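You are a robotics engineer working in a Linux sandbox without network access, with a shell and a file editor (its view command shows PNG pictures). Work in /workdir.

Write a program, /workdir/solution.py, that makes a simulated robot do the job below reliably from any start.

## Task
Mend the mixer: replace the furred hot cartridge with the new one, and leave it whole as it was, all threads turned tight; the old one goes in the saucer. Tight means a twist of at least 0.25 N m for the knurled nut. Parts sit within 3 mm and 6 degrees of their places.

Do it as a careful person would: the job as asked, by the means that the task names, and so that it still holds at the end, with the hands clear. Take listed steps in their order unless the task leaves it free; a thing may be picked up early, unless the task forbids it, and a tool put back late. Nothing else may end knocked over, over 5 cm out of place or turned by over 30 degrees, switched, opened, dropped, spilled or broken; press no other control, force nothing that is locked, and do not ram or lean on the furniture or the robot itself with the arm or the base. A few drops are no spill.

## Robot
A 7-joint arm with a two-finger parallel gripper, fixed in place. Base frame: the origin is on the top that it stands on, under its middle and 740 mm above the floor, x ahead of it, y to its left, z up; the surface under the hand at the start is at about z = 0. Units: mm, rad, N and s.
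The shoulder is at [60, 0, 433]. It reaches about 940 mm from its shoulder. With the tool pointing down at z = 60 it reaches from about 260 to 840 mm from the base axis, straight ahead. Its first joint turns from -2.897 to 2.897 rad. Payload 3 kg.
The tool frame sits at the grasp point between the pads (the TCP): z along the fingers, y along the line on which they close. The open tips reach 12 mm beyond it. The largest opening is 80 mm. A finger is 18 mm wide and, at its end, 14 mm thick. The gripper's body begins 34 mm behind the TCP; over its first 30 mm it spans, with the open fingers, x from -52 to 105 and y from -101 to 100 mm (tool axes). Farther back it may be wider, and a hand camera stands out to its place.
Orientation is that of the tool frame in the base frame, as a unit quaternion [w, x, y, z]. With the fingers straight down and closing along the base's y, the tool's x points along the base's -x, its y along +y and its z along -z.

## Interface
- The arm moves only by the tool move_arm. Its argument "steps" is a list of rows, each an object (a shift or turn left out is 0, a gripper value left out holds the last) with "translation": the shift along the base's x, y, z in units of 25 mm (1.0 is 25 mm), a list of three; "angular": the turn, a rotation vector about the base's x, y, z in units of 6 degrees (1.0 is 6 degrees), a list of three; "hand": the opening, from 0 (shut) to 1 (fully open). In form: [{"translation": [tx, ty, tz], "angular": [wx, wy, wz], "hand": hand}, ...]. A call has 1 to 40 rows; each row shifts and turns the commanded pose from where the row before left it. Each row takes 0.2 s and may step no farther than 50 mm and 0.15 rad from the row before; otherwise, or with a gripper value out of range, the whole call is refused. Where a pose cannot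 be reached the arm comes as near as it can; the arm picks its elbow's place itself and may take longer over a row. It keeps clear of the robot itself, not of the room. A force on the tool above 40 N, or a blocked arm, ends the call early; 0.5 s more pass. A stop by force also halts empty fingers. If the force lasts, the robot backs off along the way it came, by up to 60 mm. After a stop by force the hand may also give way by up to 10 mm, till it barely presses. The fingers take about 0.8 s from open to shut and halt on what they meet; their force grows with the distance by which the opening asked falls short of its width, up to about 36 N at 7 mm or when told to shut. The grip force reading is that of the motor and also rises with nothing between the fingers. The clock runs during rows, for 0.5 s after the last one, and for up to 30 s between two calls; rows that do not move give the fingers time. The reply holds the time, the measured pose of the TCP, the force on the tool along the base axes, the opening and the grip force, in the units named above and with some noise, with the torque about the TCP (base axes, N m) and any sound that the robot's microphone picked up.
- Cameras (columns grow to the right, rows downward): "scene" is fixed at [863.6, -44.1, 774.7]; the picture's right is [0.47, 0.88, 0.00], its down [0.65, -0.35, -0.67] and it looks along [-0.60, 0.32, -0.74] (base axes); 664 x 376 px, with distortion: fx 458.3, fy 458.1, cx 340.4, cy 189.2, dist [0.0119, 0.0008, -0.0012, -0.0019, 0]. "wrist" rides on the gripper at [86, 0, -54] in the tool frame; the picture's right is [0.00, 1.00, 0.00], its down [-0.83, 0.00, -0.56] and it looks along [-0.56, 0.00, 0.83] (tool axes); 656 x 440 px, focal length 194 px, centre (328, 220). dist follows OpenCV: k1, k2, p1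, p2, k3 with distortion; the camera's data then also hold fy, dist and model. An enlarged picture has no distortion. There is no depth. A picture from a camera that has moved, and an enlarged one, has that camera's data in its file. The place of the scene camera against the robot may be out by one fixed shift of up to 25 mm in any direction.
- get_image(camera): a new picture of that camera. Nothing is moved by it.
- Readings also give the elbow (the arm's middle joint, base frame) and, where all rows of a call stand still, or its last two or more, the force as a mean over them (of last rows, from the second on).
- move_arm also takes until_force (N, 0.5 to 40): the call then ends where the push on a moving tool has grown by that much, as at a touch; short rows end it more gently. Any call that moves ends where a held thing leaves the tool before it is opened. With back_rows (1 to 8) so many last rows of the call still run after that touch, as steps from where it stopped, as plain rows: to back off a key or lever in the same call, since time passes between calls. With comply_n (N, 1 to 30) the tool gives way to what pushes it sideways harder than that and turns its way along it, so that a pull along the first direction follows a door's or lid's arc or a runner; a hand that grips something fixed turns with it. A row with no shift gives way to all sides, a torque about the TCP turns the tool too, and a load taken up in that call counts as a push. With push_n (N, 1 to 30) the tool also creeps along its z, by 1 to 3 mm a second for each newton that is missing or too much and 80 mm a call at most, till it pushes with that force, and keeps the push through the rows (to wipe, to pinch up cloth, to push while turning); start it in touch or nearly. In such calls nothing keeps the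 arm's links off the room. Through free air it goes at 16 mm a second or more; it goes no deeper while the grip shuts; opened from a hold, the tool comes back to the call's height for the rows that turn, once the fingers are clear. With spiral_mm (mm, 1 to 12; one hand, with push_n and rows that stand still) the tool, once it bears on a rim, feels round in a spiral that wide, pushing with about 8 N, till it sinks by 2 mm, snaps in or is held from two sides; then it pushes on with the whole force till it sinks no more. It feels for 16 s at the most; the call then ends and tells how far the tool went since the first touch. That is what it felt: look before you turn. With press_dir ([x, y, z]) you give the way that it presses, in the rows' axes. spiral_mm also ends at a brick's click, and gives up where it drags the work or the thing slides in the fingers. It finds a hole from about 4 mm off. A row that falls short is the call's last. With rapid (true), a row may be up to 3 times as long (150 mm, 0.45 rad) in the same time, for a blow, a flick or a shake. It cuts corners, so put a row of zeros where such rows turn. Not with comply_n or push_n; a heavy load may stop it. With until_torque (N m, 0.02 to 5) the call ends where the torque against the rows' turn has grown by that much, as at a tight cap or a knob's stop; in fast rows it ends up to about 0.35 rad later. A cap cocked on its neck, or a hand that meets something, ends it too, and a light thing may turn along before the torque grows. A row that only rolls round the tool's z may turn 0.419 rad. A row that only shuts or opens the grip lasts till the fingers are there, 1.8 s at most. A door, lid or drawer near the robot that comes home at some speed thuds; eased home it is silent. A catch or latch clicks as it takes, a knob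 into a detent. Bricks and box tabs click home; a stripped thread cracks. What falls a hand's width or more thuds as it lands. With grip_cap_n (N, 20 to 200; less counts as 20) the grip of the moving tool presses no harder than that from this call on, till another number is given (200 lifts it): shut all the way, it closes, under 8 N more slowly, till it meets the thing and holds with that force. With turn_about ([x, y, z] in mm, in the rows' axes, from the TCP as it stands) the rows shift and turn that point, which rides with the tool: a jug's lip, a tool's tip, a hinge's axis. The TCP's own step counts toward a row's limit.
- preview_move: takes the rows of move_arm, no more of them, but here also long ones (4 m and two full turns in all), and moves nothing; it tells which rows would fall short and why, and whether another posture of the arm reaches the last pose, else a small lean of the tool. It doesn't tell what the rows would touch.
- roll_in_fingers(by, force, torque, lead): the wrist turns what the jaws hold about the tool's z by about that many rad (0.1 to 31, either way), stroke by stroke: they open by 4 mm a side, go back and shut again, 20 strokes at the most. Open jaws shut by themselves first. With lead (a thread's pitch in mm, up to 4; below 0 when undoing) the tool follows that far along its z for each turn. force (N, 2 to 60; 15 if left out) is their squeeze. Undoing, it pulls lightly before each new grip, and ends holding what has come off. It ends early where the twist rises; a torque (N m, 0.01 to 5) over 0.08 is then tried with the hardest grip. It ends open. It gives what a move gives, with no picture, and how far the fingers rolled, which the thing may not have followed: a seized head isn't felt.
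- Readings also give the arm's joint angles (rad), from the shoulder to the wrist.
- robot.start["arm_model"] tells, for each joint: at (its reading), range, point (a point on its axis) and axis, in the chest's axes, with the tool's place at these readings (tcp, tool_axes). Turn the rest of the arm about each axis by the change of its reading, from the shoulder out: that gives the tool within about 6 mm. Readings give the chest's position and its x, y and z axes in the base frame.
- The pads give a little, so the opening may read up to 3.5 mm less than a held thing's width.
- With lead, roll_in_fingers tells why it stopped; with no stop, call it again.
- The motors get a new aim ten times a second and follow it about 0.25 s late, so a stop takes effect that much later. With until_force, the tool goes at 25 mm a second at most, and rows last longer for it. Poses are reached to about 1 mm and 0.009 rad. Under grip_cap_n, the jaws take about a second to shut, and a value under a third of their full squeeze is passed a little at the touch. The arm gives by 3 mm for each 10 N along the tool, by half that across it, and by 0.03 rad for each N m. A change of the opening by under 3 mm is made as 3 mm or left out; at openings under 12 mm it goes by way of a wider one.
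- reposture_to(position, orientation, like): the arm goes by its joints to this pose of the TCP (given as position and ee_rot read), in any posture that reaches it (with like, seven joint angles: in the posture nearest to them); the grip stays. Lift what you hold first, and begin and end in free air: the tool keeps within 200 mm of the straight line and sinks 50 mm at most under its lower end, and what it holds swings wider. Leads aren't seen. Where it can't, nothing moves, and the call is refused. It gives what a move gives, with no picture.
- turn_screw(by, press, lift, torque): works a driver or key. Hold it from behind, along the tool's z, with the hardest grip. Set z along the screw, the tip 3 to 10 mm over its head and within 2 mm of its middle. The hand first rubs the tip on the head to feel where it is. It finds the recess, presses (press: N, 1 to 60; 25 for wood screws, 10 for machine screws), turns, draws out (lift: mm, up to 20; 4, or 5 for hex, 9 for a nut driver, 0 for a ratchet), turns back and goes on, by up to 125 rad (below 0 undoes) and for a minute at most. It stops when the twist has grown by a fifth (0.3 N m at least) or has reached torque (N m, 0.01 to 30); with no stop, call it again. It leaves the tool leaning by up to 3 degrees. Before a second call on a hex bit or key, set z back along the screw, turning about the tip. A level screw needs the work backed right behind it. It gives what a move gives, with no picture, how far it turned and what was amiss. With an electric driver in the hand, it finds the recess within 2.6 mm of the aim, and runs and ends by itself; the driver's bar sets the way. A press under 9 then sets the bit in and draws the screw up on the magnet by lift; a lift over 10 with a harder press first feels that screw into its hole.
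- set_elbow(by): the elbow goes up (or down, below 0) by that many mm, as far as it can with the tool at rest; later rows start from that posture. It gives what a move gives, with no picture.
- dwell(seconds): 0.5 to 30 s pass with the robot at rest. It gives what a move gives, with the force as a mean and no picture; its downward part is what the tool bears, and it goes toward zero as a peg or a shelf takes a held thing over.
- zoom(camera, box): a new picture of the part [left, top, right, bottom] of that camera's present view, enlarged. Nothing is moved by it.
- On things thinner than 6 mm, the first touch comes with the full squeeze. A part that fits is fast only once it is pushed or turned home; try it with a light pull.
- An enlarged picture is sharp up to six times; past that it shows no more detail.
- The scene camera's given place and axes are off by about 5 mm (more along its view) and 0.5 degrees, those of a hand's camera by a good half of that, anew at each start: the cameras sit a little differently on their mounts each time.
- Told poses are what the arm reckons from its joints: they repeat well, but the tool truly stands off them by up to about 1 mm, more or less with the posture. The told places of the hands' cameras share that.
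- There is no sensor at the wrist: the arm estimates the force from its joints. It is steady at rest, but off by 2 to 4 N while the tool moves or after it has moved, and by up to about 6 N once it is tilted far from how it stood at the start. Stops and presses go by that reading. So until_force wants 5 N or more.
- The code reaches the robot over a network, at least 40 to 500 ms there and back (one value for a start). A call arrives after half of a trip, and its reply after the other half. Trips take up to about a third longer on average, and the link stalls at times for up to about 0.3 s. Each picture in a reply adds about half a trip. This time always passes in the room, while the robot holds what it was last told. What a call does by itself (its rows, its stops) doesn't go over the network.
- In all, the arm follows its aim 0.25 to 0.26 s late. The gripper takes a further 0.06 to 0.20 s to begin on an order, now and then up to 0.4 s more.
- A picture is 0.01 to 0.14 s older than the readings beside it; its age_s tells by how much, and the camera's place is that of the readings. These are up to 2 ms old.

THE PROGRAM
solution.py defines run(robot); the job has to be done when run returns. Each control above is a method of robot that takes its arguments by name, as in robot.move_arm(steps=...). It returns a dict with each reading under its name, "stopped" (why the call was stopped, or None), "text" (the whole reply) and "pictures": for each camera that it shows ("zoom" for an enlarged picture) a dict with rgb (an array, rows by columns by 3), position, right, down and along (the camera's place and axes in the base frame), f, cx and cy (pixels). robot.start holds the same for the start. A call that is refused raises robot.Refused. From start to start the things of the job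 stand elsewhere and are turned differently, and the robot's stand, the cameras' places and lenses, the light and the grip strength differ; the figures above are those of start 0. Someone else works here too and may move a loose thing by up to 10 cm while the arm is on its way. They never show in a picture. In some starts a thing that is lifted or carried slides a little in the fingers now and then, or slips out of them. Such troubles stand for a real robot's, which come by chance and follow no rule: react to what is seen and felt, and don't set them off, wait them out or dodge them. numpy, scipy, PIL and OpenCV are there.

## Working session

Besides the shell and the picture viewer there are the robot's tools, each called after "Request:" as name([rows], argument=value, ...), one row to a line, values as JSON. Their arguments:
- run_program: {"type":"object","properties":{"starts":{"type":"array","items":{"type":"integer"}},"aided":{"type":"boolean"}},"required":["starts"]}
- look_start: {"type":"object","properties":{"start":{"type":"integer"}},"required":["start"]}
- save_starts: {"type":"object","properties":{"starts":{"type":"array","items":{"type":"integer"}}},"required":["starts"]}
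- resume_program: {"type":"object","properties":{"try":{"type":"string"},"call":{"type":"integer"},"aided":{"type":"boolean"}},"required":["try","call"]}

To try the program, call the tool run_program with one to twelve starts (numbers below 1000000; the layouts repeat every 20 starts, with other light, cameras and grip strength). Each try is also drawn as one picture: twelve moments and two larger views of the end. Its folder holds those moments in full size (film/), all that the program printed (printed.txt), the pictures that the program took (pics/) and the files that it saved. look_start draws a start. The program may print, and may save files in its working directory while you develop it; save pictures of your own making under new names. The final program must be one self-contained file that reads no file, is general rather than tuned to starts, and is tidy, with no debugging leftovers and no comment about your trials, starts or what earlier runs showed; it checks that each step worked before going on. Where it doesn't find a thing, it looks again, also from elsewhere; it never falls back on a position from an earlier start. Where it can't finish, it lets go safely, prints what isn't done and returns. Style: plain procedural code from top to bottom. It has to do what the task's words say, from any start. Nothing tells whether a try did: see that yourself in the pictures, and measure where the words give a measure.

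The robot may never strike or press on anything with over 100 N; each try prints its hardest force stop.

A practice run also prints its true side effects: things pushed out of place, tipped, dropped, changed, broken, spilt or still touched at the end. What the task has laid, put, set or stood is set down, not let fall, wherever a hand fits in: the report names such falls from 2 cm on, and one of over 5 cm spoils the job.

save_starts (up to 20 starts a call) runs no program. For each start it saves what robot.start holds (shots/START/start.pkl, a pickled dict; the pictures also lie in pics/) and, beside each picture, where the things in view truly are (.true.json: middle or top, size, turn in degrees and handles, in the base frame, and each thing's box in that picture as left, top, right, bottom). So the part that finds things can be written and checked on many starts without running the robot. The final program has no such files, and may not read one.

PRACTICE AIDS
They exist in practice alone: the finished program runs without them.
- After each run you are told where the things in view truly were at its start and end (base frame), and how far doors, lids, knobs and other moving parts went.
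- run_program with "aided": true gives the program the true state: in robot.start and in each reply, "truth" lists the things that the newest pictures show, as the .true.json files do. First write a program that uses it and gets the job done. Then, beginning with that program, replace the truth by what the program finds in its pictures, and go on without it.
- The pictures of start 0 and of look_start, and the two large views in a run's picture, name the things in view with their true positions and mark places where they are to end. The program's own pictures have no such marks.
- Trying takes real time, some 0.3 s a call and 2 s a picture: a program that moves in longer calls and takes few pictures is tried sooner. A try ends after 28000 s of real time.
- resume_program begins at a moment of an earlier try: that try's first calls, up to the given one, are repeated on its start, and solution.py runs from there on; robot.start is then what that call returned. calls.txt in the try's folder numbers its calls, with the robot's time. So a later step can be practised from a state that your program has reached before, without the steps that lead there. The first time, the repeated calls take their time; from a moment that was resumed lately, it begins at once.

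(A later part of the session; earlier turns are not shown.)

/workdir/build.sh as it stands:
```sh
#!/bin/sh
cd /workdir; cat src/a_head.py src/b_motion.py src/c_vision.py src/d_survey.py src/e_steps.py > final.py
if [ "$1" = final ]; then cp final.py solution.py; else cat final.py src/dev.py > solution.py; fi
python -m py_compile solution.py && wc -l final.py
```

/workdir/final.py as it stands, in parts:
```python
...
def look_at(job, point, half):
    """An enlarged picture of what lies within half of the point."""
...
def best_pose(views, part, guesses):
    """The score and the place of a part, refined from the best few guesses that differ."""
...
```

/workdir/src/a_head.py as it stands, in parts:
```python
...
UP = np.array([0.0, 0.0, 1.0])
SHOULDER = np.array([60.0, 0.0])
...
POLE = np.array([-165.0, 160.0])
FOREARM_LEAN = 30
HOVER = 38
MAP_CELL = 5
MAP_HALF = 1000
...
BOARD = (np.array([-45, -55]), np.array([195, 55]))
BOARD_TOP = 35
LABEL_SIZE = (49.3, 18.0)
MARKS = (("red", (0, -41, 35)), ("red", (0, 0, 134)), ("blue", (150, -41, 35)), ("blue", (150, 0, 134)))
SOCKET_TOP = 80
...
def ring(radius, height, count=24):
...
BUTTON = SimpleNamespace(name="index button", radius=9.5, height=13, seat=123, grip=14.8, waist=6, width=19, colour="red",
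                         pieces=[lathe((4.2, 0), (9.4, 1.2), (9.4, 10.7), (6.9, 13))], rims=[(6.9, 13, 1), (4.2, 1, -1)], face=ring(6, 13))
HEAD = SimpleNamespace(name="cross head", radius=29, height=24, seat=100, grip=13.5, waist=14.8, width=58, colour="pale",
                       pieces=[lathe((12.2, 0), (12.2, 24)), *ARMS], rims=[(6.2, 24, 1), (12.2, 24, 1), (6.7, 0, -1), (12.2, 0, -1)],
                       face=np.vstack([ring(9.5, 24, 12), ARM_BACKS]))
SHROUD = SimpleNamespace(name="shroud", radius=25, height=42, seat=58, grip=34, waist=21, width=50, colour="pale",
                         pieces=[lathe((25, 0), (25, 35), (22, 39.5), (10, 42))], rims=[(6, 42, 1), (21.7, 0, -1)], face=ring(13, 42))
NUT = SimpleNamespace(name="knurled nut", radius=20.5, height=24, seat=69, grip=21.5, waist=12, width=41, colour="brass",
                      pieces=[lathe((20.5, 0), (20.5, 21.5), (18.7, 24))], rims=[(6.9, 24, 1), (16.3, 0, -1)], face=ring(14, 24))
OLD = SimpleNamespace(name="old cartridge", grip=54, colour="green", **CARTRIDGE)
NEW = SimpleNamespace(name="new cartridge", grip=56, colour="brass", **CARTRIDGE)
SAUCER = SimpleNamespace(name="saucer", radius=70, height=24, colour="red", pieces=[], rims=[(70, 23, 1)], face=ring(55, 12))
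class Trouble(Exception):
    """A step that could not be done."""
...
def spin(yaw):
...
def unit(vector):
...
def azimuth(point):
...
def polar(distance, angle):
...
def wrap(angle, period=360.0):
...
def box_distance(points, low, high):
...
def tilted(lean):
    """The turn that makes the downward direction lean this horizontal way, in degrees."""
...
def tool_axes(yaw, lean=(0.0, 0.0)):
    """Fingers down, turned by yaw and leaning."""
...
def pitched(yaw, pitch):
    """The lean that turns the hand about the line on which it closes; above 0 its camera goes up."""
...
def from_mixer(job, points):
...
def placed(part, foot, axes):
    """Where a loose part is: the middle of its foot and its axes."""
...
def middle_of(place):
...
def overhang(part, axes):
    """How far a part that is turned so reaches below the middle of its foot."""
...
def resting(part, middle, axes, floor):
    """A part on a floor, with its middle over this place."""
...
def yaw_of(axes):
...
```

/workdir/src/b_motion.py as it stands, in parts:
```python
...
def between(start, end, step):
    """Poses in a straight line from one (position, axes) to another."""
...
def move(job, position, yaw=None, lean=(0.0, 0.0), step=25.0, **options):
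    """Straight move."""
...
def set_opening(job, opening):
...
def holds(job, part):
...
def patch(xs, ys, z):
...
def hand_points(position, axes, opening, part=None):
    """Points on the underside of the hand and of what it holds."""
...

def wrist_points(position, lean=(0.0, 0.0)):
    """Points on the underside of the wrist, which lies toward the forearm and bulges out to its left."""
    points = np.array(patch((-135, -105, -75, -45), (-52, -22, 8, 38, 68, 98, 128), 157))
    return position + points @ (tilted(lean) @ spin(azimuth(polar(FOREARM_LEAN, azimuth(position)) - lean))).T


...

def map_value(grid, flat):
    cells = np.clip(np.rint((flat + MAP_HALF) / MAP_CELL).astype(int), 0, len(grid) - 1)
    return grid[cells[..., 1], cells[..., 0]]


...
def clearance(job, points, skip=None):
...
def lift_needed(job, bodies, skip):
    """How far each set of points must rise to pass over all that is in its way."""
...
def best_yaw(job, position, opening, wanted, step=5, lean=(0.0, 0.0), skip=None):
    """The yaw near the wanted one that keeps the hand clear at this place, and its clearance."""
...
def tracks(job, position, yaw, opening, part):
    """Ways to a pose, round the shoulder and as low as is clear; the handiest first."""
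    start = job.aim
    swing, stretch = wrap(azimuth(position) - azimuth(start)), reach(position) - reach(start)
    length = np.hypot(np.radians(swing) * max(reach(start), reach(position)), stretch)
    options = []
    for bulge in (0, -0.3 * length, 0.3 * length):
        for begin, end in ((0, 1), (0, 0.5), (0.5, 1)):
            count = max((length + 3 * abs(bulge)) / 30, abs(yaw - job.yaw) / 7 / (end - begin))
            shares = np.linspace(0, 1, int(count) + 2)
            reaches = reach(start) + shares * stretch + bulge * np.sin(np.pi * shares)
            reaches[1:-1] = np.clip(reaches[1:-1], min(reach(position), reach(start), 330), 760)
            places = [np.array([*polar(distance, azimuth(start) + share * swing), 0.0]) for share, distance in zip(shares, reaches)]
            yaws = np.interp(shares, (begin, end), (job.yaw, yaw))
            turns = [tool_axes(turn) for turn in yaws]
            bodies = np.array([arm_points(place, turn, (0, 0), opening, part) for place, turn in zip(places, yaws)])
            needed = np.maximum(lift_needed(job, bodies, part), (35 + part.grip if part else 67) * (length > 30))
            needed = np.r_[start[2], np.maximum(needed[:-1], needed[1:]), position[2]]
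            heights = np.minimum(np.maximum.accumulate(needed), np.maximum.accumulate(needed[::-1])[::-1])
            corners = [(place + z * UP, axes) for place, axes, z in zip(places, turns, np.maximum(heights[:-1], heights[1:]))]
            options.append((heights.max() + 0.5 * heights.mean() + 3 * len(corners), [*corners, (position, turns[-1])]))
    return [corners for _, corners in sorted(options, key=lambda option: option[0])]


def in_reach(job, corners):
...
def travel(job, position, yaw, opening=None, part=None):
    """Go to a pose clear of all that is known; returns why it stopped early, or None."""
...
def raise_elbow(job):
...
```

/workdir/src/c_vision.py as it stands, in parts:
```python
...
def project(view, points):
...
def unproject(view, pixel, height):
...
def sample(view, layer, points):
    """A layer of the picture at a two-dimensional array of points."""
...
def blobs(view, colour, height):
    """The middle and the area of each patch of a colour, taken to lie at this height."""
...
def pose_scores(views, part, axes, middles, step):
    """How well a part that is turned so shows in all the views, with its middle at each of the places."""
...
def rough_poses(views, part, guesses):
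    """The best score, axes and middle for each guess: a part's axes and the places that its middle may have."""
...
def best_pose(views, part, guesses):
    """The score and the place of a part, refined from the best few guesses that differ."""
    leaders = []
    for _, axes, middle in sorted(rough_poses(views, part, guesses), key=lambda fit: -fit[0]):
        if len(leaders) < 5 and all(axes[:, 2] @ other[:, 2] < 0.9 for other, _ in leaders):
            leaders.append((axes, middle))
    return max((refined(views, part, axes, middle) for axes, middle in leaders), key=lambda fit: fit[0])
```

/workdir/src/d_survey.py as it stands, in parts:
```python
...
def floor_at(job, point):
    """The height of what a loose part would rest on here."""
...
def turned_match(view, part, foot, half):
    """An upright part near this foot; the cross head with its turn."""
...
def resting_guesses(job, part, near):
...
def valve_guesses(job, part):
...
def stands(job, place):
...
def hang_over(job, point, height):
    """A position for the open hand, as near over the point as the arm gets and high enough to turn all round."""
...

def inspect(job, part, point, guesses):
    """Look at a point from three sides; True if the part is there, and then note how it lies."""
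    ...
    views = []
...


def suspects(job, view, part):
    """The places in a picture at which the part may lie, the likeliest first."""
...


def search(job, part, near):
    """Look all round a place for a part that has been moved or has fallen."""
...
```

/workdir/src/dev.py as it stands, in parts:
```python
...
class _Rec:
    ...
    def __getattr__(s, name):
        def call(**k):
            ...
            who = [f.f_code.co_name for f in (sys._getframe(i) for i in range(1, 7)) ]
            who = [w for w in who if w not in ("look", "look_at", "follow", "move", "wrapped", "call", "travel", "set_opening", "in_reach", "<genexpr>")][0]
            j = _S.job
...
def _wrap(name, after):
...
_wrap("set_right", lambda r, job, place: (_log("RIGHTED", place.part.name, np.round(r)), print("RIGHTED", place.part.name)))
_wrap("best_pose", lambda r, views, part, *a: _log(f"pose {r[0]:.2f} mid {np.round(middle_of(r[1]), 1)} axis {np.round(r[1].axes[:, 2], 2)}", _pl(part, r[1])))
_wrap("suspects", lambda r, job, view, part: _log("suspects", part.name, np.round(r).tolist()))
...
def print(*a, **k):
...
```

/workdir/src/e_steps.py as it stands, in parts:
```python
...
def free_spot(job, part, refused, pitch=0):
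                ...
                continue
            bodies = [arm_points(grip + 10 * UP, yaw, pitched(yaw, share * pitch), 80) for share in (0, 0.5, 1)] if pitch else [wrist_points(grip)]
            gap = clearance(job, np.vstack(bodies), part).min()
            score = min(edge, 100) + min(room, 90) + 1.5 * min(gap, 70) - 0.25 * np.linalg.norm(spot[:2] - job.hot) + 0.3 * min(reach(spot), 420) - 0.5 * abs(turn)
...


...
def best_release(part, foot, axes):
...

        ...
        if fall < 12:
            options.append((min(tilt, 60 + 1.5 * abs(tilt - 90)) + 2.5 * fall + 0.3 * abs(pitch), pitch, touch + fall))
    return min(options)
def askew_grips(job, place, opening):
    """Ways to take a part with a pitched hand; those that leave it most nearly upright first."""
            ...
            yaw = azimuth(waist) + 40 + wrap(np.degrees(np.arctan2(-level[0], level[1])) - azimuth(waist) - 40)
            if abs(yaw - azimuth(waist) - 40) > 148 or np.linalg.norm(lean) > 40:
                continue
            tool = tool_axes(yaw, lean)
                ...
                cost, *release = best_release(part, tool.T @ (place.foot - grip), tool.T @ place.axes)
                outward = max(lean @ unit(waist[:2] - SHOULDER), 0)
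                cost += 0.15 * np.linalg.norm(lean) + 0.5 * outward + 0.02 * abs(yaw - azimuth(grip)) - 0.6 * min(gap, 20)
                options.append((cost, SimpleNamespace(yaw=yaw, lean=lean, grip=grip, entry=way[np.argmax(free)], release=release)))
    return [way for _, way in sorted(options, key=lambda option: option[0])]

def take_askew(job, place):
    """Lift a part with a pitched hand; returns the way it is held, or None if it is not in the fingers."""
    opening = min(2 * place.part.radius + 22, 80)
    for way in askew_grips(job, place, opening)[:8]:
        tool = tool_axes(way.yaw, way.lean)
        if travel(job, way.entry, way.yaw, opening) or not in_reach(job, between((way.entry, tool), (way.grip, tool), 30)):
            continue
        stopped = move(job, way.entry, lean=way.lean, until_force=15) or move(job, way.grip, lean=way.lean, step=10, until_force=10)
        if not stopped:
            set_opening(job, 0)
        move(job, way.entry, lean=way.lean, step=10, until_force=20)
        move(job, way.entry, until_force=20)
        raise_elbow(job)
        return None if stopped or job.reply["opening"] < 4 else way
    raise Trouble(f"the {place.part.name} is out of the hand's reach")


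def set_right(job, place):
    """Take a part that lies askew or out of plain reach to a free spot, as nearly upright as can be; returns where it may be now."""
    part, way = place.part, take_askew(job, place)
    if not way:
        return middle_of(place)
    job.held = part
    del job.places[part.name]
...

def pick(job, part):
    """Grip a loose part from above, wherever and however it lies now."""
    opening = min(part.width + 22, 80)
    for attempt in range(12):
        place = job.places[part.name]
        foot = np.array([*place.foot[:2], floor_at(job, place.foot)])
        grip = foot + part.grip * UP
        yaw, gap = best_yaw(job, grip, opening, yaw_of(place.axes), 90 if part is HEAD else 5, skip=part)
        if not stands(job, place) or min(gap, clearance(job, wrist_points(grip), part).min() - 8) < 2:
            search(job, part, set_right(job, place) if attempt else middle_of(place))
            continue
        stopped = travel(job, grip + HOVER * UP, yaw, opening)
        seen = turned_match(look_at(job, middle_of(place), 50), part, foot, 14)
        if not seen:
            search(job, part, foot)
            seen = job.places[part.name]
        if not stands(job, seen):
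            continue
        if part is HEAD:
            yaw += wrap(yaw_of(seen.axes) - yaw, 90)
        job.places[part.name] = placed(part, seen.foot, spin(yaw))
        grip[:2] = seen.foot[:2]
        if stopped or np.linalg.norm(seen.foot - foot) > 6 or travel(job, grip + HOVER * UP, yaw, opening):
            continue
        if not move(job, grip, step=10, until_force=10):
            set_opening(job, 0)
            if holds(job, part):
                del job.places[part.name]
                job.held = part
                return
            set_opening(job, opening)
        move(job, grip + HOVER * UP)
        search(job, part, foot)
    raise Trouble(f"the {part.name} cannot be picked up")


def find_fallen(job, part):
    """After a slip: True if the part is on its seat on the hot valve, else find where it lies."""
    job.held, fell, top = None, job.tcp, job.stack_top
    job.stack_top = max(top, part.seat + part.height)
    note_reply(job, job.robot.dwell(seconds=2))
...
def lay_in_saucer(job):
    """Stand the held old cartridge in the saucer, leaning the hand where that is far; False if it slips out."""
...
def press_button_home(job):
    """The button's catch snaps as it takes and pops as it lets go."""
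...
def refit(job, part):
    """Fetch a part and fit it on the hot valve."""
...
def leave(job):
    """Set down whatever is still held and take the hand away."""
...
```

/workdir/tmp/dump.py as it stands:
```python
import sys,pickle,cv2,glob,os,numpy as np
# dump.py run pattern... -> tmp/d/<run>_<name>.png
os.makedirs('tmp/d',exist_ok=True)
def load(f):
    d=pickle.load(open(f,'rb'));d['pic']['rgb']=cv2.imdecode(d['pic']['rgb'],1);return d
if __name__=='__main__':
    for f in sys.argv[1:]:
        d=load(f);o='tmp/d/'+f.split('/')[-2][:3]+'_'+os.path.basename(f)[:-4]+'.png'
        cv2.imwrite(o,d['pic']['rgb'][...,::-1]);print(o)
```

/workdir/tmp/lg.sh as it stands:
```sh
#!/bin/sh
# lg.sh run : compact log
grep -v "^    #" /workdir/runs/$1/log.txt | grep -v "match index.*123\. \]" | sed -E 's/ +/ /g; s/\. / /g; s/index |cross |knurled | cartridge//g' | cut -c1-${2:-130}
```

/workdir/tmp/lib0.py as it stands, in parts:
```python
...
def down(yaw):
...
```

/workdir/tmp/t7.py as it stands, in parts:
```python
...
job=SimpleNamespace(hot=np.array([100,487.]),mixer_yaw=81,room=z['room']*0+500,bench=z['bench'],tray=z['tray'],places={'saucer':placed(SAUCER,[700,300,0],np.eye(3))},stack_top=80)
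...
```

```bash
cd /workdir && python - <<'E'
p='src/b_motion.py';s=open(p).read()
a=s.index('def wrist_points(');b=s.index('def map_value(')
s=s[:a]+'''def wrist_points(position, lean=(0.0, 0.0), sway=0):
    """Points on the underside of the wrist: it lies toward the forearm, bulges out to its left and may sway to either side."""
    points = np.array(patch((-135, -105, -75, -45), (-52, -22, 8, 38, 68, 98, 128), 157))
    facing = azimuth(polar(FOREARM_LEAN, azimuth(position)) - lean)
    return position + np.vstack([points @ spin(facing + turn).T for turn in {-sway, 0, sway}]) @ tilted(lean).T


def arm_points(position, yaw, lean, opening, part=None, sway=0):
    return np.vstack([hand_points(position, tool_axes(yaw, lean), opening, part), wrist_points(position, lean, sway)])


'''+s[b:]
a=s.index('            bodies = np.array([arm_points(place, turn');b=s.index('    return [corners for _, corners in sorted')
s=s[:a]+'''            for sway in (WRIST_SWAY, 0):
                bodies = np.array([arm_points(place, turn, (0, 0), opening, part, sway) for place, turn in zip(places, yaws)])
                needed = np.maximum(lift_needed(job, bodies, part), (35 + part.grip if part else 67) * (length > 30))
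                needed = np.r_[start[2], np.maximum(needed[:-1], needed[1:]), position[2]]
                heights = np.minimum(np.maximum.accumulate(needed), np.maximum.accumulate(needed[::-1])[::-1])
                corners = [(place + z * UP, axes) for place, axes, z in zip(places, turns, np.maximum(heights[:-1], heights[1:]))]
                options.append((heights.max() + 0.5 * heights.mean() + 3 * len(corners) - 6 * sway, [*corners, (position, turns[-1])]))
'''+s[b:]
open(p,'w').write(s)
p='src/a_head.py';s=open(p).read()
s=s.replace("FOREARM_LEAN = 30\n","FOREARM_LEAN = 30\nWRIST_SWAY = 35\n")
open(p,'w').write(s)

p='src/d_survey.py';s=open(p).read()
a=s.index('def inspect(');b=s.index('def suspects(')
s=s[:a]+'''def settled(job, place):
    """The place as it must be if the part rests on a floor, upright, on its side or upside down."""
    middle, axis = middle_of(place), place.axes[:, 2]
    floor = floor_at(job, middle)
    for rest in (UP, -UP, unit(axis * [1, 1, 0])):
        if axis @ rest > 0.985 and abs(place.foot[2] - overhang(place.part, place.axes) - floor) < 5:
            return resting(place.part, middle, Rotation.from_rotvec(np.cross(axis, rest)).as_matrix() @ place.axes, floor)
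    return place


def inspect(job, part, point, guesses):
    """Look at a point from four sides; True if the part is there, and then note how it lies."""
    over = hang_over(job, point, point[2] + 90)
    aside = 0.65 * (over[2] - point[2]) - 50
    views = []
    for yaw in azimuth(over) + np.array([175, 85, -5, -95]):
        travel(job, hang_over(job, point - aside * spin(yaw)[:, 0], over[2]), yaw, 80)
        views.append(look_at(job, point, 30 + max(part.radius, part.height / 2)))
    score, place = best_pose(views, part, guesses)
    if score > 0.58:
        job.places[part.name] = settled(job, place)
    return score > 0.58


'''+s[b:]
open(p,'w').write(s)

p='src/e_steps.py';s=open(p).read()
s=s.replace('''[arm_points(grip + 10 * UP, yaw, pitched(yaw, share * pitch), 80) for share in (0, 0.5, 1)] if pitch else [wrist_points(grip)]
''','''[arm_points(grip + 10 * UP, yaw, pitched(yaw, share * pitch), 80) for share in (0, 0.5, 1) if pitch]
''')
s=s.replace("gap = clearance(job, np.vstack(bodies), part).min()","gap = clearance(job, np.vstack([*bodies, wrist_points(grip, sway=WRIST_SWAY)]), part).min()")
s=s.replace('''            if abs(yaw - azimuth(waist) - 40) > 148 or np.linalg.norm(lean) > 40:
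''','''            outward = max(lean @ unit(waist[:2] - SHOULDER), 0)
            if abs(yaw - azimuth(waist) - 40) > 148 or np.linalg.norm(lean) > 40 or outward > 16:
''')
s=s.replace('''                outward = max(lean @ unit(waist[:2] - SHOULDER), 0)
                cost += 0.15 * np.linalg.norm(lean) + 0.5 * outward + 0.02 * abs(yaw - azimuth(grip)) - 0.6 * min(gap, 20)
''','''                cost += 0.15 * np.linalg.norm(lean) + 1.5 * outward + 0.02 * abs(yaw - azimuth(grip)) - 0.6 * min(gap, 20)
                cost -= 0.5 * min(clearance(job, wrist_points(grip, lean, WRIST_SWAY), part).min(), 20)
''')
a=s.index('def take_askew(');b=s.index('def set_right(')
s=s[:a]+'''def take_askew(job, place):
    """Lift a part with a pitched hand; returns the way it is held, or None if it is not in the fingers."""
    opening = min(2 * place.part.radius + 22, 80)
    ways = askew_grips(job, place, opening)
    while ways:
        way = ways[0]
        ways = [other for other in ways if abs(other.yaw - way.yaw) > 25 or np.linalg.norm(other.lean - way.lean) > 10]
        tool = tool_axes(way.yaw, way.lean)
        if travel(job, way.entry, way.yaw, opening) or not in_reach(job, between((way.entry, tool), (way.grip, tool), 30)):
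            continue
        stopped = move(job, way.entry, lean=way.lean, until_force=15) or move(job, way.grip, lean=way.lean, step=10, until_force=10)
        touched = np.linalg.norm(job.tcp - way.grip) < 25
        if not stopped:
            set_opening(job, 0)
        move(job, way.entry, lean=way.lean, step=10, until_force=20)
        move(job, way.entry, until_force=20)
        raise_elbow(job)
        if touched:
            return None if stopped or job.reply["opening"] < 4 else way
    raise Trouble(f"the {place.part.name} is out of the hand's reach")


'''+s[b:]
a=s.index('def pick(');b=s.index('def find_fallen(')
s=s[:a]+'''def pick(job, part):
    """Grip a loose part from above, wherever and however it lies now."""
    opening, hindered = min(part.width + 22, 80), 0
    for attempt in range(12):
        place = job.places[part.name]
        grip = place.foot + part.grip * UP
        yaw, gap = best_yaw(job, grip, opening, yaw_of(place.axes), 90 if part is HEAD else 5, skip=part)
        if not stands(job, place) or min(gap, clearance(job, wrist_points(grip), part).min() - 8) < 2 or hindered > 1:
            search(job, part, set_right(job, place) if attempt else middle_of(place))
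            hindered = 0
            continue
        stopped = travel(job, grip + HOVER * UP, yaw, opening)
        seen = turned_match(look_at(job, middle_of(place), 50), part, place.foot, 14)
        if not seen:
            search(job, part, place.foot)
            seen = job.places[part.name]
        if not stands(job, seen):
            continue
        if part is HEAD:
            yaw += wrap(yaw_of(seen.axes) - yaw, 90)
        job.places[part.name] = placed(part, seen.foot, spin(yaw))
        if np.linalg.norm(seen.foot - place.foot) > 6:
            continue
        hindered += 1
        grip = seen.foot + part.grip * UP
        if stopped or travel(job, grip + HOVER * UP, yaw, opening):
            continue
        if not move(job, grip, step=10, until_force=10):
            set_opening(job, 0)
            if holds(job, part):
                del job.places[part.name]
                job.held = part
                return
            set_opening(job, opening)
        move(job, grip + HOVER * UP)
        search(job, part, seen.foot)
    raise Trouble(f"the {part.name} cannot be picked up")


'''+s[b:]
open(p,'w').write(s)
E
./build.sh; time python tmp/t9.py; python tmp/t7.py; time python tmp/t8.py
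```

```text
1308 final.py
/workdir/runs/028_start24 [Errno 2] No such file or directory: '/workdir/runs/028_start24/maps.npz'
start29 [332. 166.] [(-35, [587.0, -14.0, 0.0], 180, 312), (40, [587.0, -14.0, 0.0], 0, 312), (62, [557.0, -44.0, 0.0], 0, 308)]
start30 [217. 414.] [(-35, [472.0, 369.0, 0.0], 180, 259), (40, [472.0, 369.0, 0.0], 0, 259), (62, [442.0, 324.0, 0.0], 0, 242)]
start31 [475. -79.] [(-35, [325.0, 341.0, 0.0], 180, 446), (40, [295.0, 341.0, 0.0], 0, 457), (62, [295.0, 341.0, 0.0], 30, 457)]
start32 [439. 240.] [(-35, [634.0, 90.0, 0.0], 180, 246), (40, [619.0, 75.0, 0.0], 0, 244), (62, [-11.0, 420.0, 0.0], 0, 485)]
start33 [215. 468.] [(-35, [305.0, 243.0, 0.0], 180, 242), (40, [305.0, 243.0, 0.0], 0, 242), (62, [305.0, 243.0, 0.0], 0, 242)]
start34 [437. 229.] [(-35, [17.0, 484.0, 0.0], 180, 491), (40, [2.0, 469.0, 0.0], 0, 497), (62, [2.0, 469.0, 0.0], -30, 497)]
start35 [303. 350.] [(-35, [528.0, 155.0, 0.0], 180, 298), (40, [528.0, 140.0, 0.0], 0, 308), (62, [528.0, 155.0, 0.0], 0, 298)]
start36 [509. 170.] [(-35, [239.0, 500.0, 0.0], 180, 426), (40, [239.0, 500.0, 0.0], 0, 426), (62, [194.0, 500.0, 0.0], 0, 456)]
start37 [419. 301.] [(-35, [-16.0, 511.0, 0.0], 180, 483), (40, [-16.0, 496.0, 0.0], 0, 477), (62, [-16.0, 466.0, 0.0], 0, 465)]
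start38 [296. 261.] [(-35, [551.0, 66.0, 0.0], 180, 321), (40, [551.0, 81.0, 0.0], 0, 312), (62, [551.0, 66.0, 0.0], 0, 321)]
start39 [343. 196.] [(-35, [643.0, -14.0, 0.0], 180, 366), (40, [403.0, -44.0, 0.0], 0, 247), (62, [373.0, -14.0, 0.0], -30, 212)]
start24 [ 97. 490.] [(-35, [322.0, 310.0, 0.0], 120, 288), (40, [322.0, 310.0, 0.0], -60, 288), (62, [352.0, 325.0, 0.0], 0, 304)]
start29 [332. 167.] [(-35, [572.0, -43.0, 0.0], 180, 319), (40, [587.0, -13.0, 0.0], 0, 312), (62, [572.0, -43.0, 0.0], 0, 319)]
start44 [100. 487.] [(-35, [325.0, 307.0, 0.0], 120, 288), (40, [295.0, 292.0, 0.0], 30, 276), (62, [355.0, 352.0, 0.0], 0, 289)]
-8.97746249581272
105 [  4. -14.] [-85. 336.  52.] [-95. 372. 197.] [14. 48.]
90 [ -0. -14.] [-85. 336.  52.] [-85. 369. 183.] [14. 48.]
75 [ -4. -14.] [-85. 336.  52.] [-77. 365. 168.] [14. 48.]
60 [ -7. -12.] [-85. 336.  52.] [-70. 362. 168.] [14. 48.]
45 [-10. -10.] [-85. 336.  52.] [-64. 357. 168.] [14. 48.]
3.371908664703369
index button down -90 [ -0. -28.] [500.   6.  18.] [52. 17.] tilt 100.0 touch 17
index button lie+ 0 [0. 0.] [500.  -0.  18.] [ 0. 18.] tilt 90.0 touch 18
index button lie- 180 [-28.  -0.] [504.   0.  18.] [52. 17.] tilt 10.0 touch 12
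index button lie y -90 [  0. -28.] [500.   4.  18.] [52. 17.] tilt 10.0 touch 12
cross head down -90 [ -0. -28.] [500.   4.  18.] [62. 33.] tilt 90.0 touch 33
cross head lie+ 0 [0. 0.] [497.   0.  30.] [56. 22.] tilt 34.0 touch 22
cross head lie- 180 [-28.  -0.] [504.   0.  30.] [54. 18.] tilt 8.0 touch 18
cross head lie y -90 [  0. -28.] [500.   4.  30.] [54. 18.] tilt 8.0 touch 18
shroud down -90 [ -0. -28.] [500.   1.  23.] [60. 26.] tilt 92.0 touch 26
shroud lie+ 0 [0. 0.] [500.  -0.  27.] [64. 31.] tilt 26.0 touch 31
shroud lie- 180 [-28.  -0.] [501.   0.  27.] [58. 24.] tilt 4.0 touch 24
shroud lie y -90 [  0. -28.] [500.   1.  27.] [58. 24.] tilt 4.0 touch 24
knurled nut down -90 [ -0. -28.] [500.   3.  18.] [58. 24.] tilt 94.0 touch 24
knurled nut lie+ 0 [0. 0.] [500.  -0.  23.] [56. 23.] tilt 34.0 touch 23
knurled nut lie- 180 [-28.  -0.] [501.   0.  22.] [52. 17.] tilt 10.0 touch 17
knurled nut lie y -90 [  0. -28.] [500.   1.  22.] [52. 17.] tilt 10.0 touch 17
new cartridge down -90 [ -0. -28.] [500.   2.  18.] [54. 18.] tilt 98.0 touch 12
new cartridge lie+ 0 [0. 0.] [484.  -0.  18.] [70. 49.] tilt 20.0 touch 49
new cartridge lie- 180 [-28.  -0.] [519.   0.  18.] [62. 49.] tilt 0.0 touch 49
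new cartridge lie y -90 [ -0. -28.] [500.  19.  18.] [62. 49.] tilt 0.0 touch 49
('cross head', False) 30 score [0.46 0.5  0.52] share [0.82 0.87] err [-0.4 -0.5] [1.  1.3]
('cross head', True) 16 score [0.5  0.51 0.53] share [0.88 0.9 ] err [-0.4  0. ] [1.2 1.1]
('index button', False) 16 score [0.62 0.65 0.67] share [1. 1.] err [-0.3 -0.2] [1.1 0.9]
('index button', True) 16 score [0.59 0.62 0.67] share [1. 1.] err [0.3 0. ] [1.4 1.5]
('knurled nut', False) 18 score [0.59 0.62 0.67] share [0.96 0.98] err [-0.3  0.1] [1. 1.]
('new cartridge', False) 32 score [0.09 0.1  0.69] share [0. 0.] err [-0.2 -0.2] [3.6 9.4]
('new cartridge', True) 54 score [0.17 0.2  0.28] share [0.05 0.12] err [0.3 0.2] [1.5 0.9]
('shroud', False) 21 score [0.4  0.44 0.56] share [0.96 0.99] err [-0.3 -0.5] [1.  1.2]
real	2m38.197s
user	2m38.141s
sys	0m0.185s

real	0m14.410s
user	0m13.624s
sys	0m0.913s
```

```bash
cd /workdir && python - <<'E'
p='src/e_steps.py';s=open(p).read()
s=s.replace("options.append((min(tilt, 60 + 1.5 * abs(tilt - 90)) + 2.5 * fall","options.append(((tilt if tilt < 42 else 100 + 1.5 * abs(tilt - 90)) + 2.5 * fall")
open(p,'w').write(s)
E
./build.sh; python tmp/t7.py | grep "lie+\|down"
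cat > tmp/exp3.py <<'E'
def run(robot):
    job = _resume(robot)
    job.stack_top = SOCKET_TOP
    try:
        print(find_fallen(job, OLD)); pick(job, OLD); print(lay_in_saucer(job))
        for part in (NEW, NUT, SHROUD, HEAD, BUTTON): refit(job, part)
        press_button_home(job)
    except Trouble as e: print("trouble", e)
    leave(job)
E
tmp/mkexp.sh runs/029_start44/job166.pkl tmp/exp3.py; grep -n "preview" runs/029_start44/calls.txt | wc -l; awk '$4!="preview_move"' runs/029_start44/calls.txt | sed -n 1,3p; grep " 32[3-9]\.[0-9] s" runs/029_start44/calls.txt
```

```text
1308 final.py
index button down -90 [ -0. -28.] [500.   6.  18.] [52. 17.] tilt 100.0 touch 17
index button lie+ 0 [0. 0.] [500.  -0.  18.] [52. 17.] tilt 38.0 touch 15
cross head down -90 [ -0. -28.] [500.   4.  18.] [62. 33.] tilt 90.0 touch 33
cross head lie+ 0 [0. 0.] [497.   0.  30.] [56. 22.] tilt 34.0 touch 22
shroud down -90 [ -0. -28.] [500.   1.  23.] [60. 26.] tilt 92.0 touch 26
shroud lie+ 0 [0. 0.] [500.  -0.  27.] [64. 31.] tilt 26.0 touch 31
knurled nut down -90 [ -0. -28.] [500.   3.  18.] [58. 24.] tilt 94.0 touch 24
knurled nut lie+ 0 [0. 0.] [500.  -0.  23.] [56. 23.] tilt 34.0 touch 23
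new cartridge down -90 [ -0. -28.] [500.   2.  18.] [54. 18.] tilt 98.0 touch 12
new cartridge lie+ 0 [0. 0.] [484.  -0.  18.] [70. 49.] tilt 20.0 touch 49
464120 solution.py
26
1 1.0 s move_arm
3 4.8 s move_arm
4 5.2 s get_image
173 323.2 s move_arm
174 324.6 s move_arm
175 327.6 s dwell
176 328.0 s preview_move
```

Request:
resume_program(try="runs/029_start44", call=174, aided=true)

```text
start 44: the program ran to its end; ended at 632 s after 114 calls; force stops 0; side effects: none; picture: runs/032_start44/film.png
truly, at the start (base frame, mm): spare mixer tap middle [88.0, 565.0, 124.0], turned 81.0 degrees; chrome shroud middle [100.0, 487.0, 79.0], turned 81.0 degrees; cross head middle [100.0, 487.0, 112.0], turned 81.0 degrees; chrome shroud middle [124.0, 635.0, 79.0], turned 81.0 degrees; cross head middle [124.0, 635.0, 112.0], turned 81.0 degrees; hot index button middle [100.0, 487.0, 129.0], turned 81.0 degrees; cold index button middle [124.0, 635.0, 129.0], turned 81.0 degrees; mixer scrap top [264.0, 791.0, 5.0], turned 20.0 degrees
truly, at the end (base frame, mm): spare mixer tap middle [88.0, 565.0, 124.0], turned 81.0 degrees; chrome shroud middle [251.0, 488.0, 21.0], turned 76.0 degrees; chrome shroud middle [124.0, 635.0, 79.0], turned 81.0 degrees; cross head middle [124.0, 635.0, 112.0], turned 81.0 degrees; cold index button middle [124.0, 635.0, 129.0], turned 81.0 degrees; furred hot cartridge middle [109.0, 486.0, 102.0], turned 81.0 degrees; mixer scrap top [264.0, 791.0, 5.0], turned 20.0 degrees; saucer middle [264.0, 791.0, 12.0], turned 20.0 degrees; yellow t-shirt middle [444.0, 1007.0, 36.0], its own corners (two of the hem, then the upper outer ends) [[429.0, 942.0, 6.0], [447.0, 980.0, 6.0], [535.0, 1027.0,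 9.0], [352.0, 1046.0, 5.0]], the middle of its top edge [468.0, 1095.0, 13.0], 25% lying open; mixer tap leaflet middle [-138.0, 719.0, 133.0], turned 42.0 degrees; washing basket middle [430.0, 1010.0, 38.0], turned -45.0 degrees
SLIP old cartridge [100. 487. 150.] call 0
trouble the old cartridge is lost
```

```bash
cd /workdir && tmp/lg.sh 032_start44 200 | head -30; sed -n 1,24p runs/032_start44/log.txt | cut -c1-160; rm tmp/d/*; python tmp/dump.py $(ls runs/032_start44/d*_inspect.pkl | head -4) $(ls runs/032_start44/d*_search.pkl | head -2) >/dev/null; python tmp/mont.py tmp/m.png 3 .66 tmp/d/*
```

```text
325 SLIP old [100 487 150.]
330 track True 0.73 hot err [-0.1 -0.7] yaw 80.4/81.0
331 match old None true [109.0, 486.0, 102.0] yaw 81.0 tilt 23 (0.3, 0.7)
356 pose 0.58 mid [109.4 485.7 103.8] axis [ 0.4 -0.02 0.92] old [ 97.5 486.2 76.3] yaw 180 up 0.9 true [109.0, 486.0, 102.0] yaw 81.0 tilt 23
385 suspects old [[109.0, 512.0, 47.0], [109.0, 511.0, 47.0]]
392 UNWIND
417 pose 0.32 mid [123.2 495.6 46 ] axis [ 0.03 1 -0.06] old [122.4 465.7 47.7] yaw -91 up -0.1 true [109.0, 486.0, 102.0] yaw 81.0 tilt 23
455 pose 0.32 mid [123.5 494.6 46.6] axis [ 0.03 1 -0.05] old [122.7 464.7 48 ] yaw -92 up -0.0 true [109.0, 486.0, 102.0] yaw 81.0 tilt 23
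471 suspects old [[133.0, 513.0, 47.0]]
477 UNWIND
502 pose 0.30 mid [118.4 499.2 44.7] axis [ 0.26 0.96 -0.08] old [110.6 470.3 47.1] yaw -105 up -0.1 true [109.0, 486.0, 102.0] yaw 81.0 tilt 23
520 suspects old [[90.0, 520.0, 47.0], [87.0, 497.0, 47.0]]
548 pose 0.32 mid [101.2 499.5 66 ] axis [-0.03 -0.18 0.98] old [102 505 36.5] yaw -0 up 1.0 true [109.0, 486.0, 102.0] yaw 81.0 tilt 23
584 pose 0.36 mid [ 96.2 489.6 64.8] axis [-0.15 -0.09 0.98] old [100.8 492.4 35.3] yaw 1 up 1.0 true [109.0, 486.0, 102.0] yaw 81.0 tilt 23
599 UNWIND
603 suspects old []
608 suspects old []
612 suspects old []
618 suspects old []
625 suspects old []
630 suspects old []
325 SLIP old cartridge [100. 487. 150.]
    #1 328 find_fallen dwel p[99.9, 486.7, 149.8] o0.0 F[-0.8, -1.0, -1.4] Tz-0.04 q[1.1, 0.4, 0.3, 2.4, -0.4, 0.4, 0.4] 
    #3 330 go_over_valve move p[99.0, 486.7, 170.5] o79.8 F[0.1, 0.4, -2.1] Tz-0.09 q[1.1, 0.4, 0.4, 2.4, -0.3, 0.4, 0.3] 
330 track True 0.73 hot err [-0.1 -0.7] yaw 80.4/81.0
    #5 331 go_over_valve move p[98.9, 486.7, 170.3] o79.8 F[0.2, 0.4, -2.0] Tz-0.09 q[1.1, 0.4, 0.4, 2.4, -0.3, 0.4, 0.3] 
331   match old cartridge None true [109.0, 486.0, 102.0] yaw 81.0 tilt 23 (0.3, 0.7)
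    #8 340 inspect move p[113.4, 569.5, 275.9] o79.8 F[-2.4, 0.9, 0.9] Tz0.0 q[0.6, 0.4, 0.9, 2.1, -0.5, 0.8, -2.8] 
    #11 345 inspect move p[182.8, 472.1, 275.5] o79.8 F[-1.6, 0.9, 0.2] Tz0.04 q[0.6, 0.1, 0.7, 2.4, -0.1, 0.6, -1.6] 
    #14 351 inspect move p[85.7, 403.8, 275.9] o79.8 F[0.6, 2.5, 0.0] Tz0.0 q[0.7, -0.2, 0.9, 2.7, 0.3, 0.6, -0.1] 
    #17 356 inspect move p[17.0, 499.9, 276.3] o79.8 F[-0.5, 1.0, 2.2] Tz0.04 q[0.7, 0.2, 0.9, 2.4, -0.2, 0.7, 2.0] 
356 pose 0.58 mid [109.4 485.7 103.8] axis [ 0.4  -0.02  0.92] old cartridge [ 97.5 486.2  76.3] yaw 180 up 0.9 true [109.0, 486.0, 102.0] yaw 81.0 tilt 23
    #20 385 search move p[100.5, 486.9, 299.8] o79.8 F[-0.8, 0.4, -1.7] Tz0.01 q[0.1, 0.1, 1.4, 2.4, -0.2, 0.7, 0.1] 
385 suspects old cartridge [[109.0, 512.0, 47.0], [109.0, 511.0, 47.0]]
    #22 390 unwind move p[99.7, 486.6, 400.5] o79.8 F[-0.3, -0.4, -1.3] Tz0.03 q[0.3, -0.3, 1.1, 2.3, 0.4, 1.0, -0.3] 
    #23 392 reposture repo p[141.4, 462.8, 450.2] o79.8 F[-1.4, 0.4, -0.9] Tz0.05 q[1.4, -0.2, 0.0, 2.3, 0.0, 1.1, -0.0] 
392 UNWIND
    #25 401 inspect move p[127.4, 608.2, 275.9] o79.8 F[-0.3, -0.4, -1.6] Tz0.03 q[1.1, 0.4, 0.3, 2.0, -0.2, 0.8, -3.0] 
    #28 407 inspect move p[206.8, 493.0, 276.4] o79.8 F[0.1, 0.7, -0.6] Tz0.03 q[1.1, 0.1, 0.2, 2.3, -0.0, 0.7, -1.7] 
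    #31 412 inspect move p[91.6, 414.0, 276.1] o79.8 F[1.3, -0.1, 0.4] Tz-0.07 q[1.3, -0.1, 0.2, 2.7, 0.0, 0.6, 0.1] 
    #34 417 inspect move p[11.9, 529.5, 275.7] o79.8 F[-0.1, 0.9, -1.5] Tz0.14 q[1.4, 0.2, 0.3, 2.3, -0.1, 0.7, 1.9] 
417 pose 0.32 mid [123.2 495.6  46. ] axis [ 0.03  1.   -0.06] old cartridge [122.4 465.7  47.7] yaw -91 up -0.1 true [109.0, 486.0, 102.0] yaw 81.0 tilt 23
    #37 438 inspect move p[126.4, 609.0, 275.6] o79.8 F[0.2, -0.1, 2.0] Tz0.03 q[0.7, 0.5, 0.8, 2.0, -0.5, 0.9, -2.7] 
    #38 439 inspect move p[126.3, 608.9, 275.9] o79.8 F[0.0, 0.0, 2.1] Tz0.04 q[0.7, 0.5, 0.8, 2.0, -0.5, 0.9, -2.7] 
    #41 444 inspect move p[206.5, 493.7, 276.5] o79.8 F[1.9, 1.2, -0.2] Tz-0.04 q[0.6, 0.2, 0.6, 2.3, -0.2, 0.7, -1.6] 
```

View /workdir/tmp/m.png

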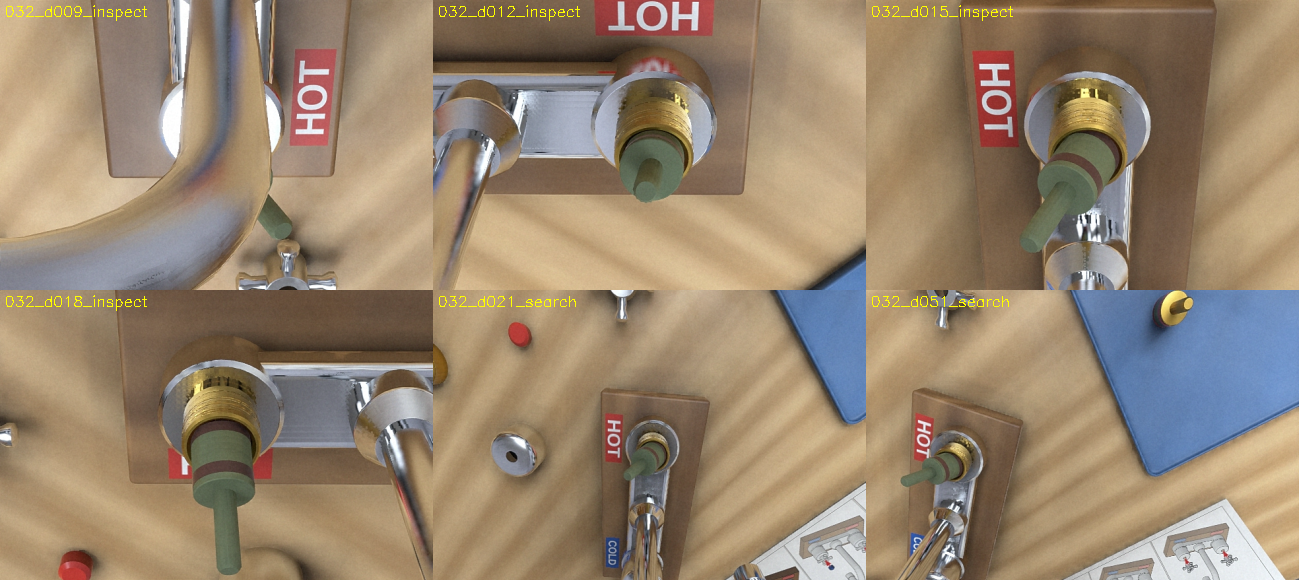

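```bash
cd /workdir && python - <<'E'
p='src/d_survey.py';s=open(p).read()
a=s.index('def inspect(')
s=s[:a]+'''def inspect(job, part, point, guesses):
    """Look at a point from four sides: how clearly the part shows there in three of the views, and how it lies."""
    over = hang_over(job, point, point[2] + 90)
    aside = 0.65 * (over[2] - point[2]) - 50
    views = []
    for yaw in azimuth(over) + np.array([175, 85, -5, -95]):
        travel(job, hang_over(job, point - aside * spin(yaw)[:, 0], over[2]), yaw, 80)
        views.append(look_at(job, point, 30 + max(part.radius, part.height / 2)))
    place = best_pose(views, part, guesses)
    scores = sorted(pose_scores([view], part, place.axes, middle_of(place)[None], 0)[0] for view in views)
    return np.mean(scores[1:]), settled(job, place)


def suspects(job, view, part):
    """The places in a picture at which the part may lie, the likeliest first."""
    found = []
    for high, area in sorted(blobs(view, part.colour, BOARD_TOP + 12), key=lambda blob: -blob[1]):
        point = high if floor_at(job, high) == BOARD_TOP else unproject(view, project(view, high), 12)
        on_bench = sample(view, view.colours["wood"] + view.colours["blue"] + view.colours["red"], point + ring(part.radius + 15, 0)[None]).mean() > 0.3
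        taken = [other for _, other in found] + [middle_of(place) for place in job.places.values() if place.part is not SAUCER]
        if 15 < area < 5000 and on_bench and all(np.linalg.norm(point[:2] - other[:2]) > 22 for other in taken):
            score, _, middle = max(rough_poses([view], part, resting_guesses(job, part, point)), key=lambda fit: fit[0])
            found.append((score, middle))
    return [middle for score, middle in sorted(found, key=lambda fit: -fit[0]) if score > 0.35 and box_distance(from_mixer(job, middle), *DECK) > 5]


def sightings(job, part, near):
    """Inspect one likely place after the other, ever farther from this one."""
    if np.linalg.norm(near[:2] - job.hot) < 60:
        yield inspect(job, part, np.array([*job.hot, job.stack_top]), valve_guesses(job, part))
    tried = []
    for shift in ((0, 0), (-40, 130), (-40, -130), (150, 0), (-150, 0), (0, 330), (0, -330), (330, 150), (330, -150)):
        target = np.array([*near[:2], 0.0]) + spin(azimuth(near)) @ [*shift, 0]
        position = hang_over(job, target, 300)
        travel(job, position, azimuth(position), 80)
        for point in suspects(job, look_at(job, target, 170), part)[:2]:
            if all(np.linalg.norm(point - other) > 12 for other in tried):
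                tried.append(point)
                yield inspect(job, part, point, resting_guesses(job, part, point))


def search(job, part, near):
    """Find a part that has been moved or has fallen, and note how it lies."""
    job.places.pop(part.name, None)
    best = (0.5, None)
    for sighting in sightings(job, part, near):
        best = max(best, sighting, key=lambda seen: seen[0])
        if best[0] > 0.62:
            break
    if best[1] is None:
        raise Trouble(f"the {part.name} is lost")
    job.places[part.name] = best[1]
'''
open(p,'w').write(s)
p='src/c_vision.py';s=open(p).read()
s=s.replace('"""The score and the place of a part, refined from','"""The place of a part, refined from')
s=s.replace("for axes, middle in leaders), key=lambda fit: fit[0])\n","for axes, middle in leaders), key=lambda fit: fit[0])[1]\n")
open(p,'w').write(s)
p='src/a_head.py';s=open(p).read()
s=s.replace("BOARD_TOP = 35\n","BOARD_TOP = 35\nDECK = (np.array([-20, -20]), np.array([170, 20]))\n")
open(p,'w').write(s)
p='src/dev.py';s=open(p).read()
s=s.replace('_wrap("best_pose", lambda r, views, part, *a:','_wrap("inspect", lambda r, job, part, *a:')
s=s.replace('"in_reach", "<genexpr>"','"in_reach", "<genexpr>", "<listcomp>"')
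open(p,'w').write(s)
E
tmp/mkexp.sh runs/029_start44/job166.pkl tmp/exp3.py
```

```text
464597 solution.py
```

Request:
resume_program(try="runs/029_start44", call=174, aided=true)

```text
start 44: the program ran to its end; ended at 1001 s after 302 calls; force stops 0; side effects: none; picture: runs/033_start44/film.png
truly, at the start (base frame, mm): spare mixer tap middle [88.0, 565.0, 124.0], turned 81.0 degrees; chrome shroud middle [100.0, 487.0, 79.0], turned 81.0 degrees; cross head middle [100.0, 487.0, 112.0], turned 81.0 degrees; chrome shroud middle [124.0, 635.0, 79.0], turned 81.0 degrees; cross head middle [124.0, 635.0, 112.0], turned 81.0 degrees; hot index button middle [100.0, 487.0, 129.0], turned 81.0 degrees; cold index button middle [124.0, 635.0, 129.0], turned 81.0 degrees; mixer scrap top [264.0, 791.0, 5.0], turned 20.0 degrees
truly, at the end (base frame, mm): spare mixer tap middle [88.0, 564.0, 124.0], turned 81.0 degrees; chrome shroud middle [99.0, 486.0, 79.0], turned 88.0 degrees; cross head middle [100.0, 486.0, 112.0], turned 82.0 degrees; chrome shroud middle [124.0, 634.0, 79.0], turned 81.0 degrees; cross head middle [124.0, 634.0, 112.0], turned 81.0 degrees; hot index button middle [100.0, 486.0, 129.0], turned 109.0 degrees; cold index button middle [124.0, 634.0, 129.0], turned 81.0 degrees; furred hot cartridge middle [257.0, 770.0, 35.0], turned 91.0 degrees; mixer scrap top [264.0, 791.0, 5.0], turned 20.0 degrees; mixer tap leaflet middle [-138.0, 719.0, 133.0], turned 42.0 degrees; blue parts tray middle [-136.0, 321.0, 5.0], turned 39.0 degrees
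SLIP old cartridge [100. 487. 150.] call 0
SEARCH old cartridge [ 98.2 486.6  75.4] yaw 180 up 0.9 true [109.0, 486.0, 102.0] yaw 81.0 tilt 23
False
SEARCH old cartridge [ 98.2 486.7  75.4] yaw 180 up 0.9 true [109.0, 486.0, 102.0] yaw 81.0 tilt 23
RIGHTED old cartridge
SEARCH old cartridge [369.9 501.7   0. ] yaw -0 up 1.0 true [370.0, 502.0, 30.0] yaw 16.0 tilt 0
True
SEARCH new cartridge [-84.3 336.2   4. ] yaw -0 up 1.0 true [-85.0, 336.0, 34.0] yaw 39.0 tilt 0
RIGHTED new cartridge
SEARCH new cartridge [385.  531.3   0. ] yaw -0 up 1.0 true [385.0, 531.0, 30.0] yaw -8.0 tilt 0
```

```bash
cd /workdir && cat > tmp/mkjob.py <<'E'
exec(open('/workdir/tmp/v.py').read())
import re
run,pk,out=sys.argv[1:4];d=load(f'/workdir/runs/{run}/{pk}');z=np.load(f'/workdir/runs/{run}/maps.npz');L=open(f'/workdir/runs/{run}/log.txt').read()
j=pickle.load(open('/workdir/runs/029_start44/job166.pkl','rb'))
num=lambda s:np.array(s.split(),float)
j.update(mount=d['mount'],hot=d['hot'],mixer_yaw=d['yaw'],label=d['label'],room=z['room'],bench=z['bench'],tray=z['tray'],stack_top=122,held=None,sounds=[])
j['places']={'saucer':placed(SAUCER,num(re.search(r"survey.*?saucer \[([^\]]*)\]",L)[1]),np.eye(3))}
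for p in (BUTTON,HEAD,SHROUD):
    if p.name.split()[-1] in sys.argv[4:]:
        s=num(re.findall(rf"spot {p.name} \[([^\]]*)\]",L)[-1]);j['places'][p.name]=placed(p,s,spin(azimuth(s)))
pickle.dump(j,open(out,'wb'));print(j['places'].keys())
E
python tmp/mkjob.py 028_start31 d343_pick.pkl tmp/j31.pkl button; python tmp/mkjob.py 028_start33 d307_pick.pkl tmp/j33.pkl button head; grep -B3 -A3 SLIP runs/028_start33/log.txt | cut -c1-170; cat > tmp/exp4.py <<'E'
def run(robot):
    job = _resume(robot)
    try:
        print(find_fallen(job, HEAD))
        for part in (HEAD, BUTTON): refit(job, part)
        press_button_home(job)
    except Trouble as e: print("trouble", e)
    leave(job)
E
tmp/mkexp.sh tmp/j31.pkl tmp/exp4.py
```

```text
dict_keys(['saucer', 'index button'])
dict_keys(['saucer', 'index button', 'cross head'])
    #297 638 pick move p[365.7, 407.9, 33.6] o72.0 F[2.3, -0.7, -1.7] Tz0.08 q[0.7, 0.8, 0.1, 2.2, -0.4, 0.2, 0.3] 
    #298 640 pick move p[365.7, 407.9, 33.7] o49.4 F[2.5, -0.6, -1.7] Tz0.09 q[0.7, 0.8, 0.1, 2.2, -0.4, 0.2, 0.3] 
    #300 643 go_over_valve move p[296.5, 396.0, 104.7] o0.0 F[1.1, 1.0, -2.6] Tz-0.2 q[0.8, 0.5, 0.2, 2.5, -0.4, 0.2, 0.5] ['stopped in row 6: the held thing left the too
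643 SLIP shroud [296. 396. 105.]
    #301 646 find_fallen dwel p[296.5, 396.1, 104.7] o0.0 F[0.9, 0.8, -2.4] Tz-0.19 q[0.8, 0.5, 0.2, 2.5, -0.4, 0.2, 0.5] 
    #303 649 search move p[296.2, 395.3, 300.3] o80.0 F[0.3, -0.8, -2.2] Tz-0.14 q[0.5, -0.1, 0.5, 2.5, 0.0, 0.7, -0.0] 
649   match shroud [329.3 423.4   0. ] yaw 58 up 1.0 true [327.0, 422.0, 21.0] yaw 43.0 tilt 0 (0.63, 1.0)
--
    #309 659 pick move p[328.8, 422.4, 33.4] o72.0 F[1.7, -0.1, -1.2] Tz0.02 q[0.7, 0.8, 0.2, 2.2, -0.8, 0.2, -0.3] 
    #310 661 pick move p[328.8, 422.5, 33.5] o49.2 F[1.7, 0.0, -0.9] Tz0.0 q[0.7, 0.8, 0.2, 2.2, -0.8, 0.2, -0.3] 
    #312 664 go_over_valve move p[255.8, 415.9, 172.5] o10.7 F[1.7, -0.3, -1.5] Tz-0.09 q[0.6, 0.3, 0.4, 2.5, -0.4, 0.4, 0.1] ['stopped in row 9: the held thing left the 
664 SLIP shroud [256. 416. 172.]
    #313 668 find_fallen dwel p[255.6, 416.0, 172.5] o0.0 F[1.5, -0.2, -1.3] Tz-0.07 q[0.6, 0.3, 0.4, 2.5, -0.4, 0.4, 0.1] 
    #315 670 search move p[254.9, 416.0, 300.3] o79.4 F[0.9, 0.3, -1.9] Tz-0.19 q[0.5, -0.1, 0.6, 2.5, 0.1, 0.7, -0.0] 
670   match shroud None true [314.0, 92.0, 24.0] yaw -107.0 tilt 88 (0.37, 0.07)
149078 solution.py
```

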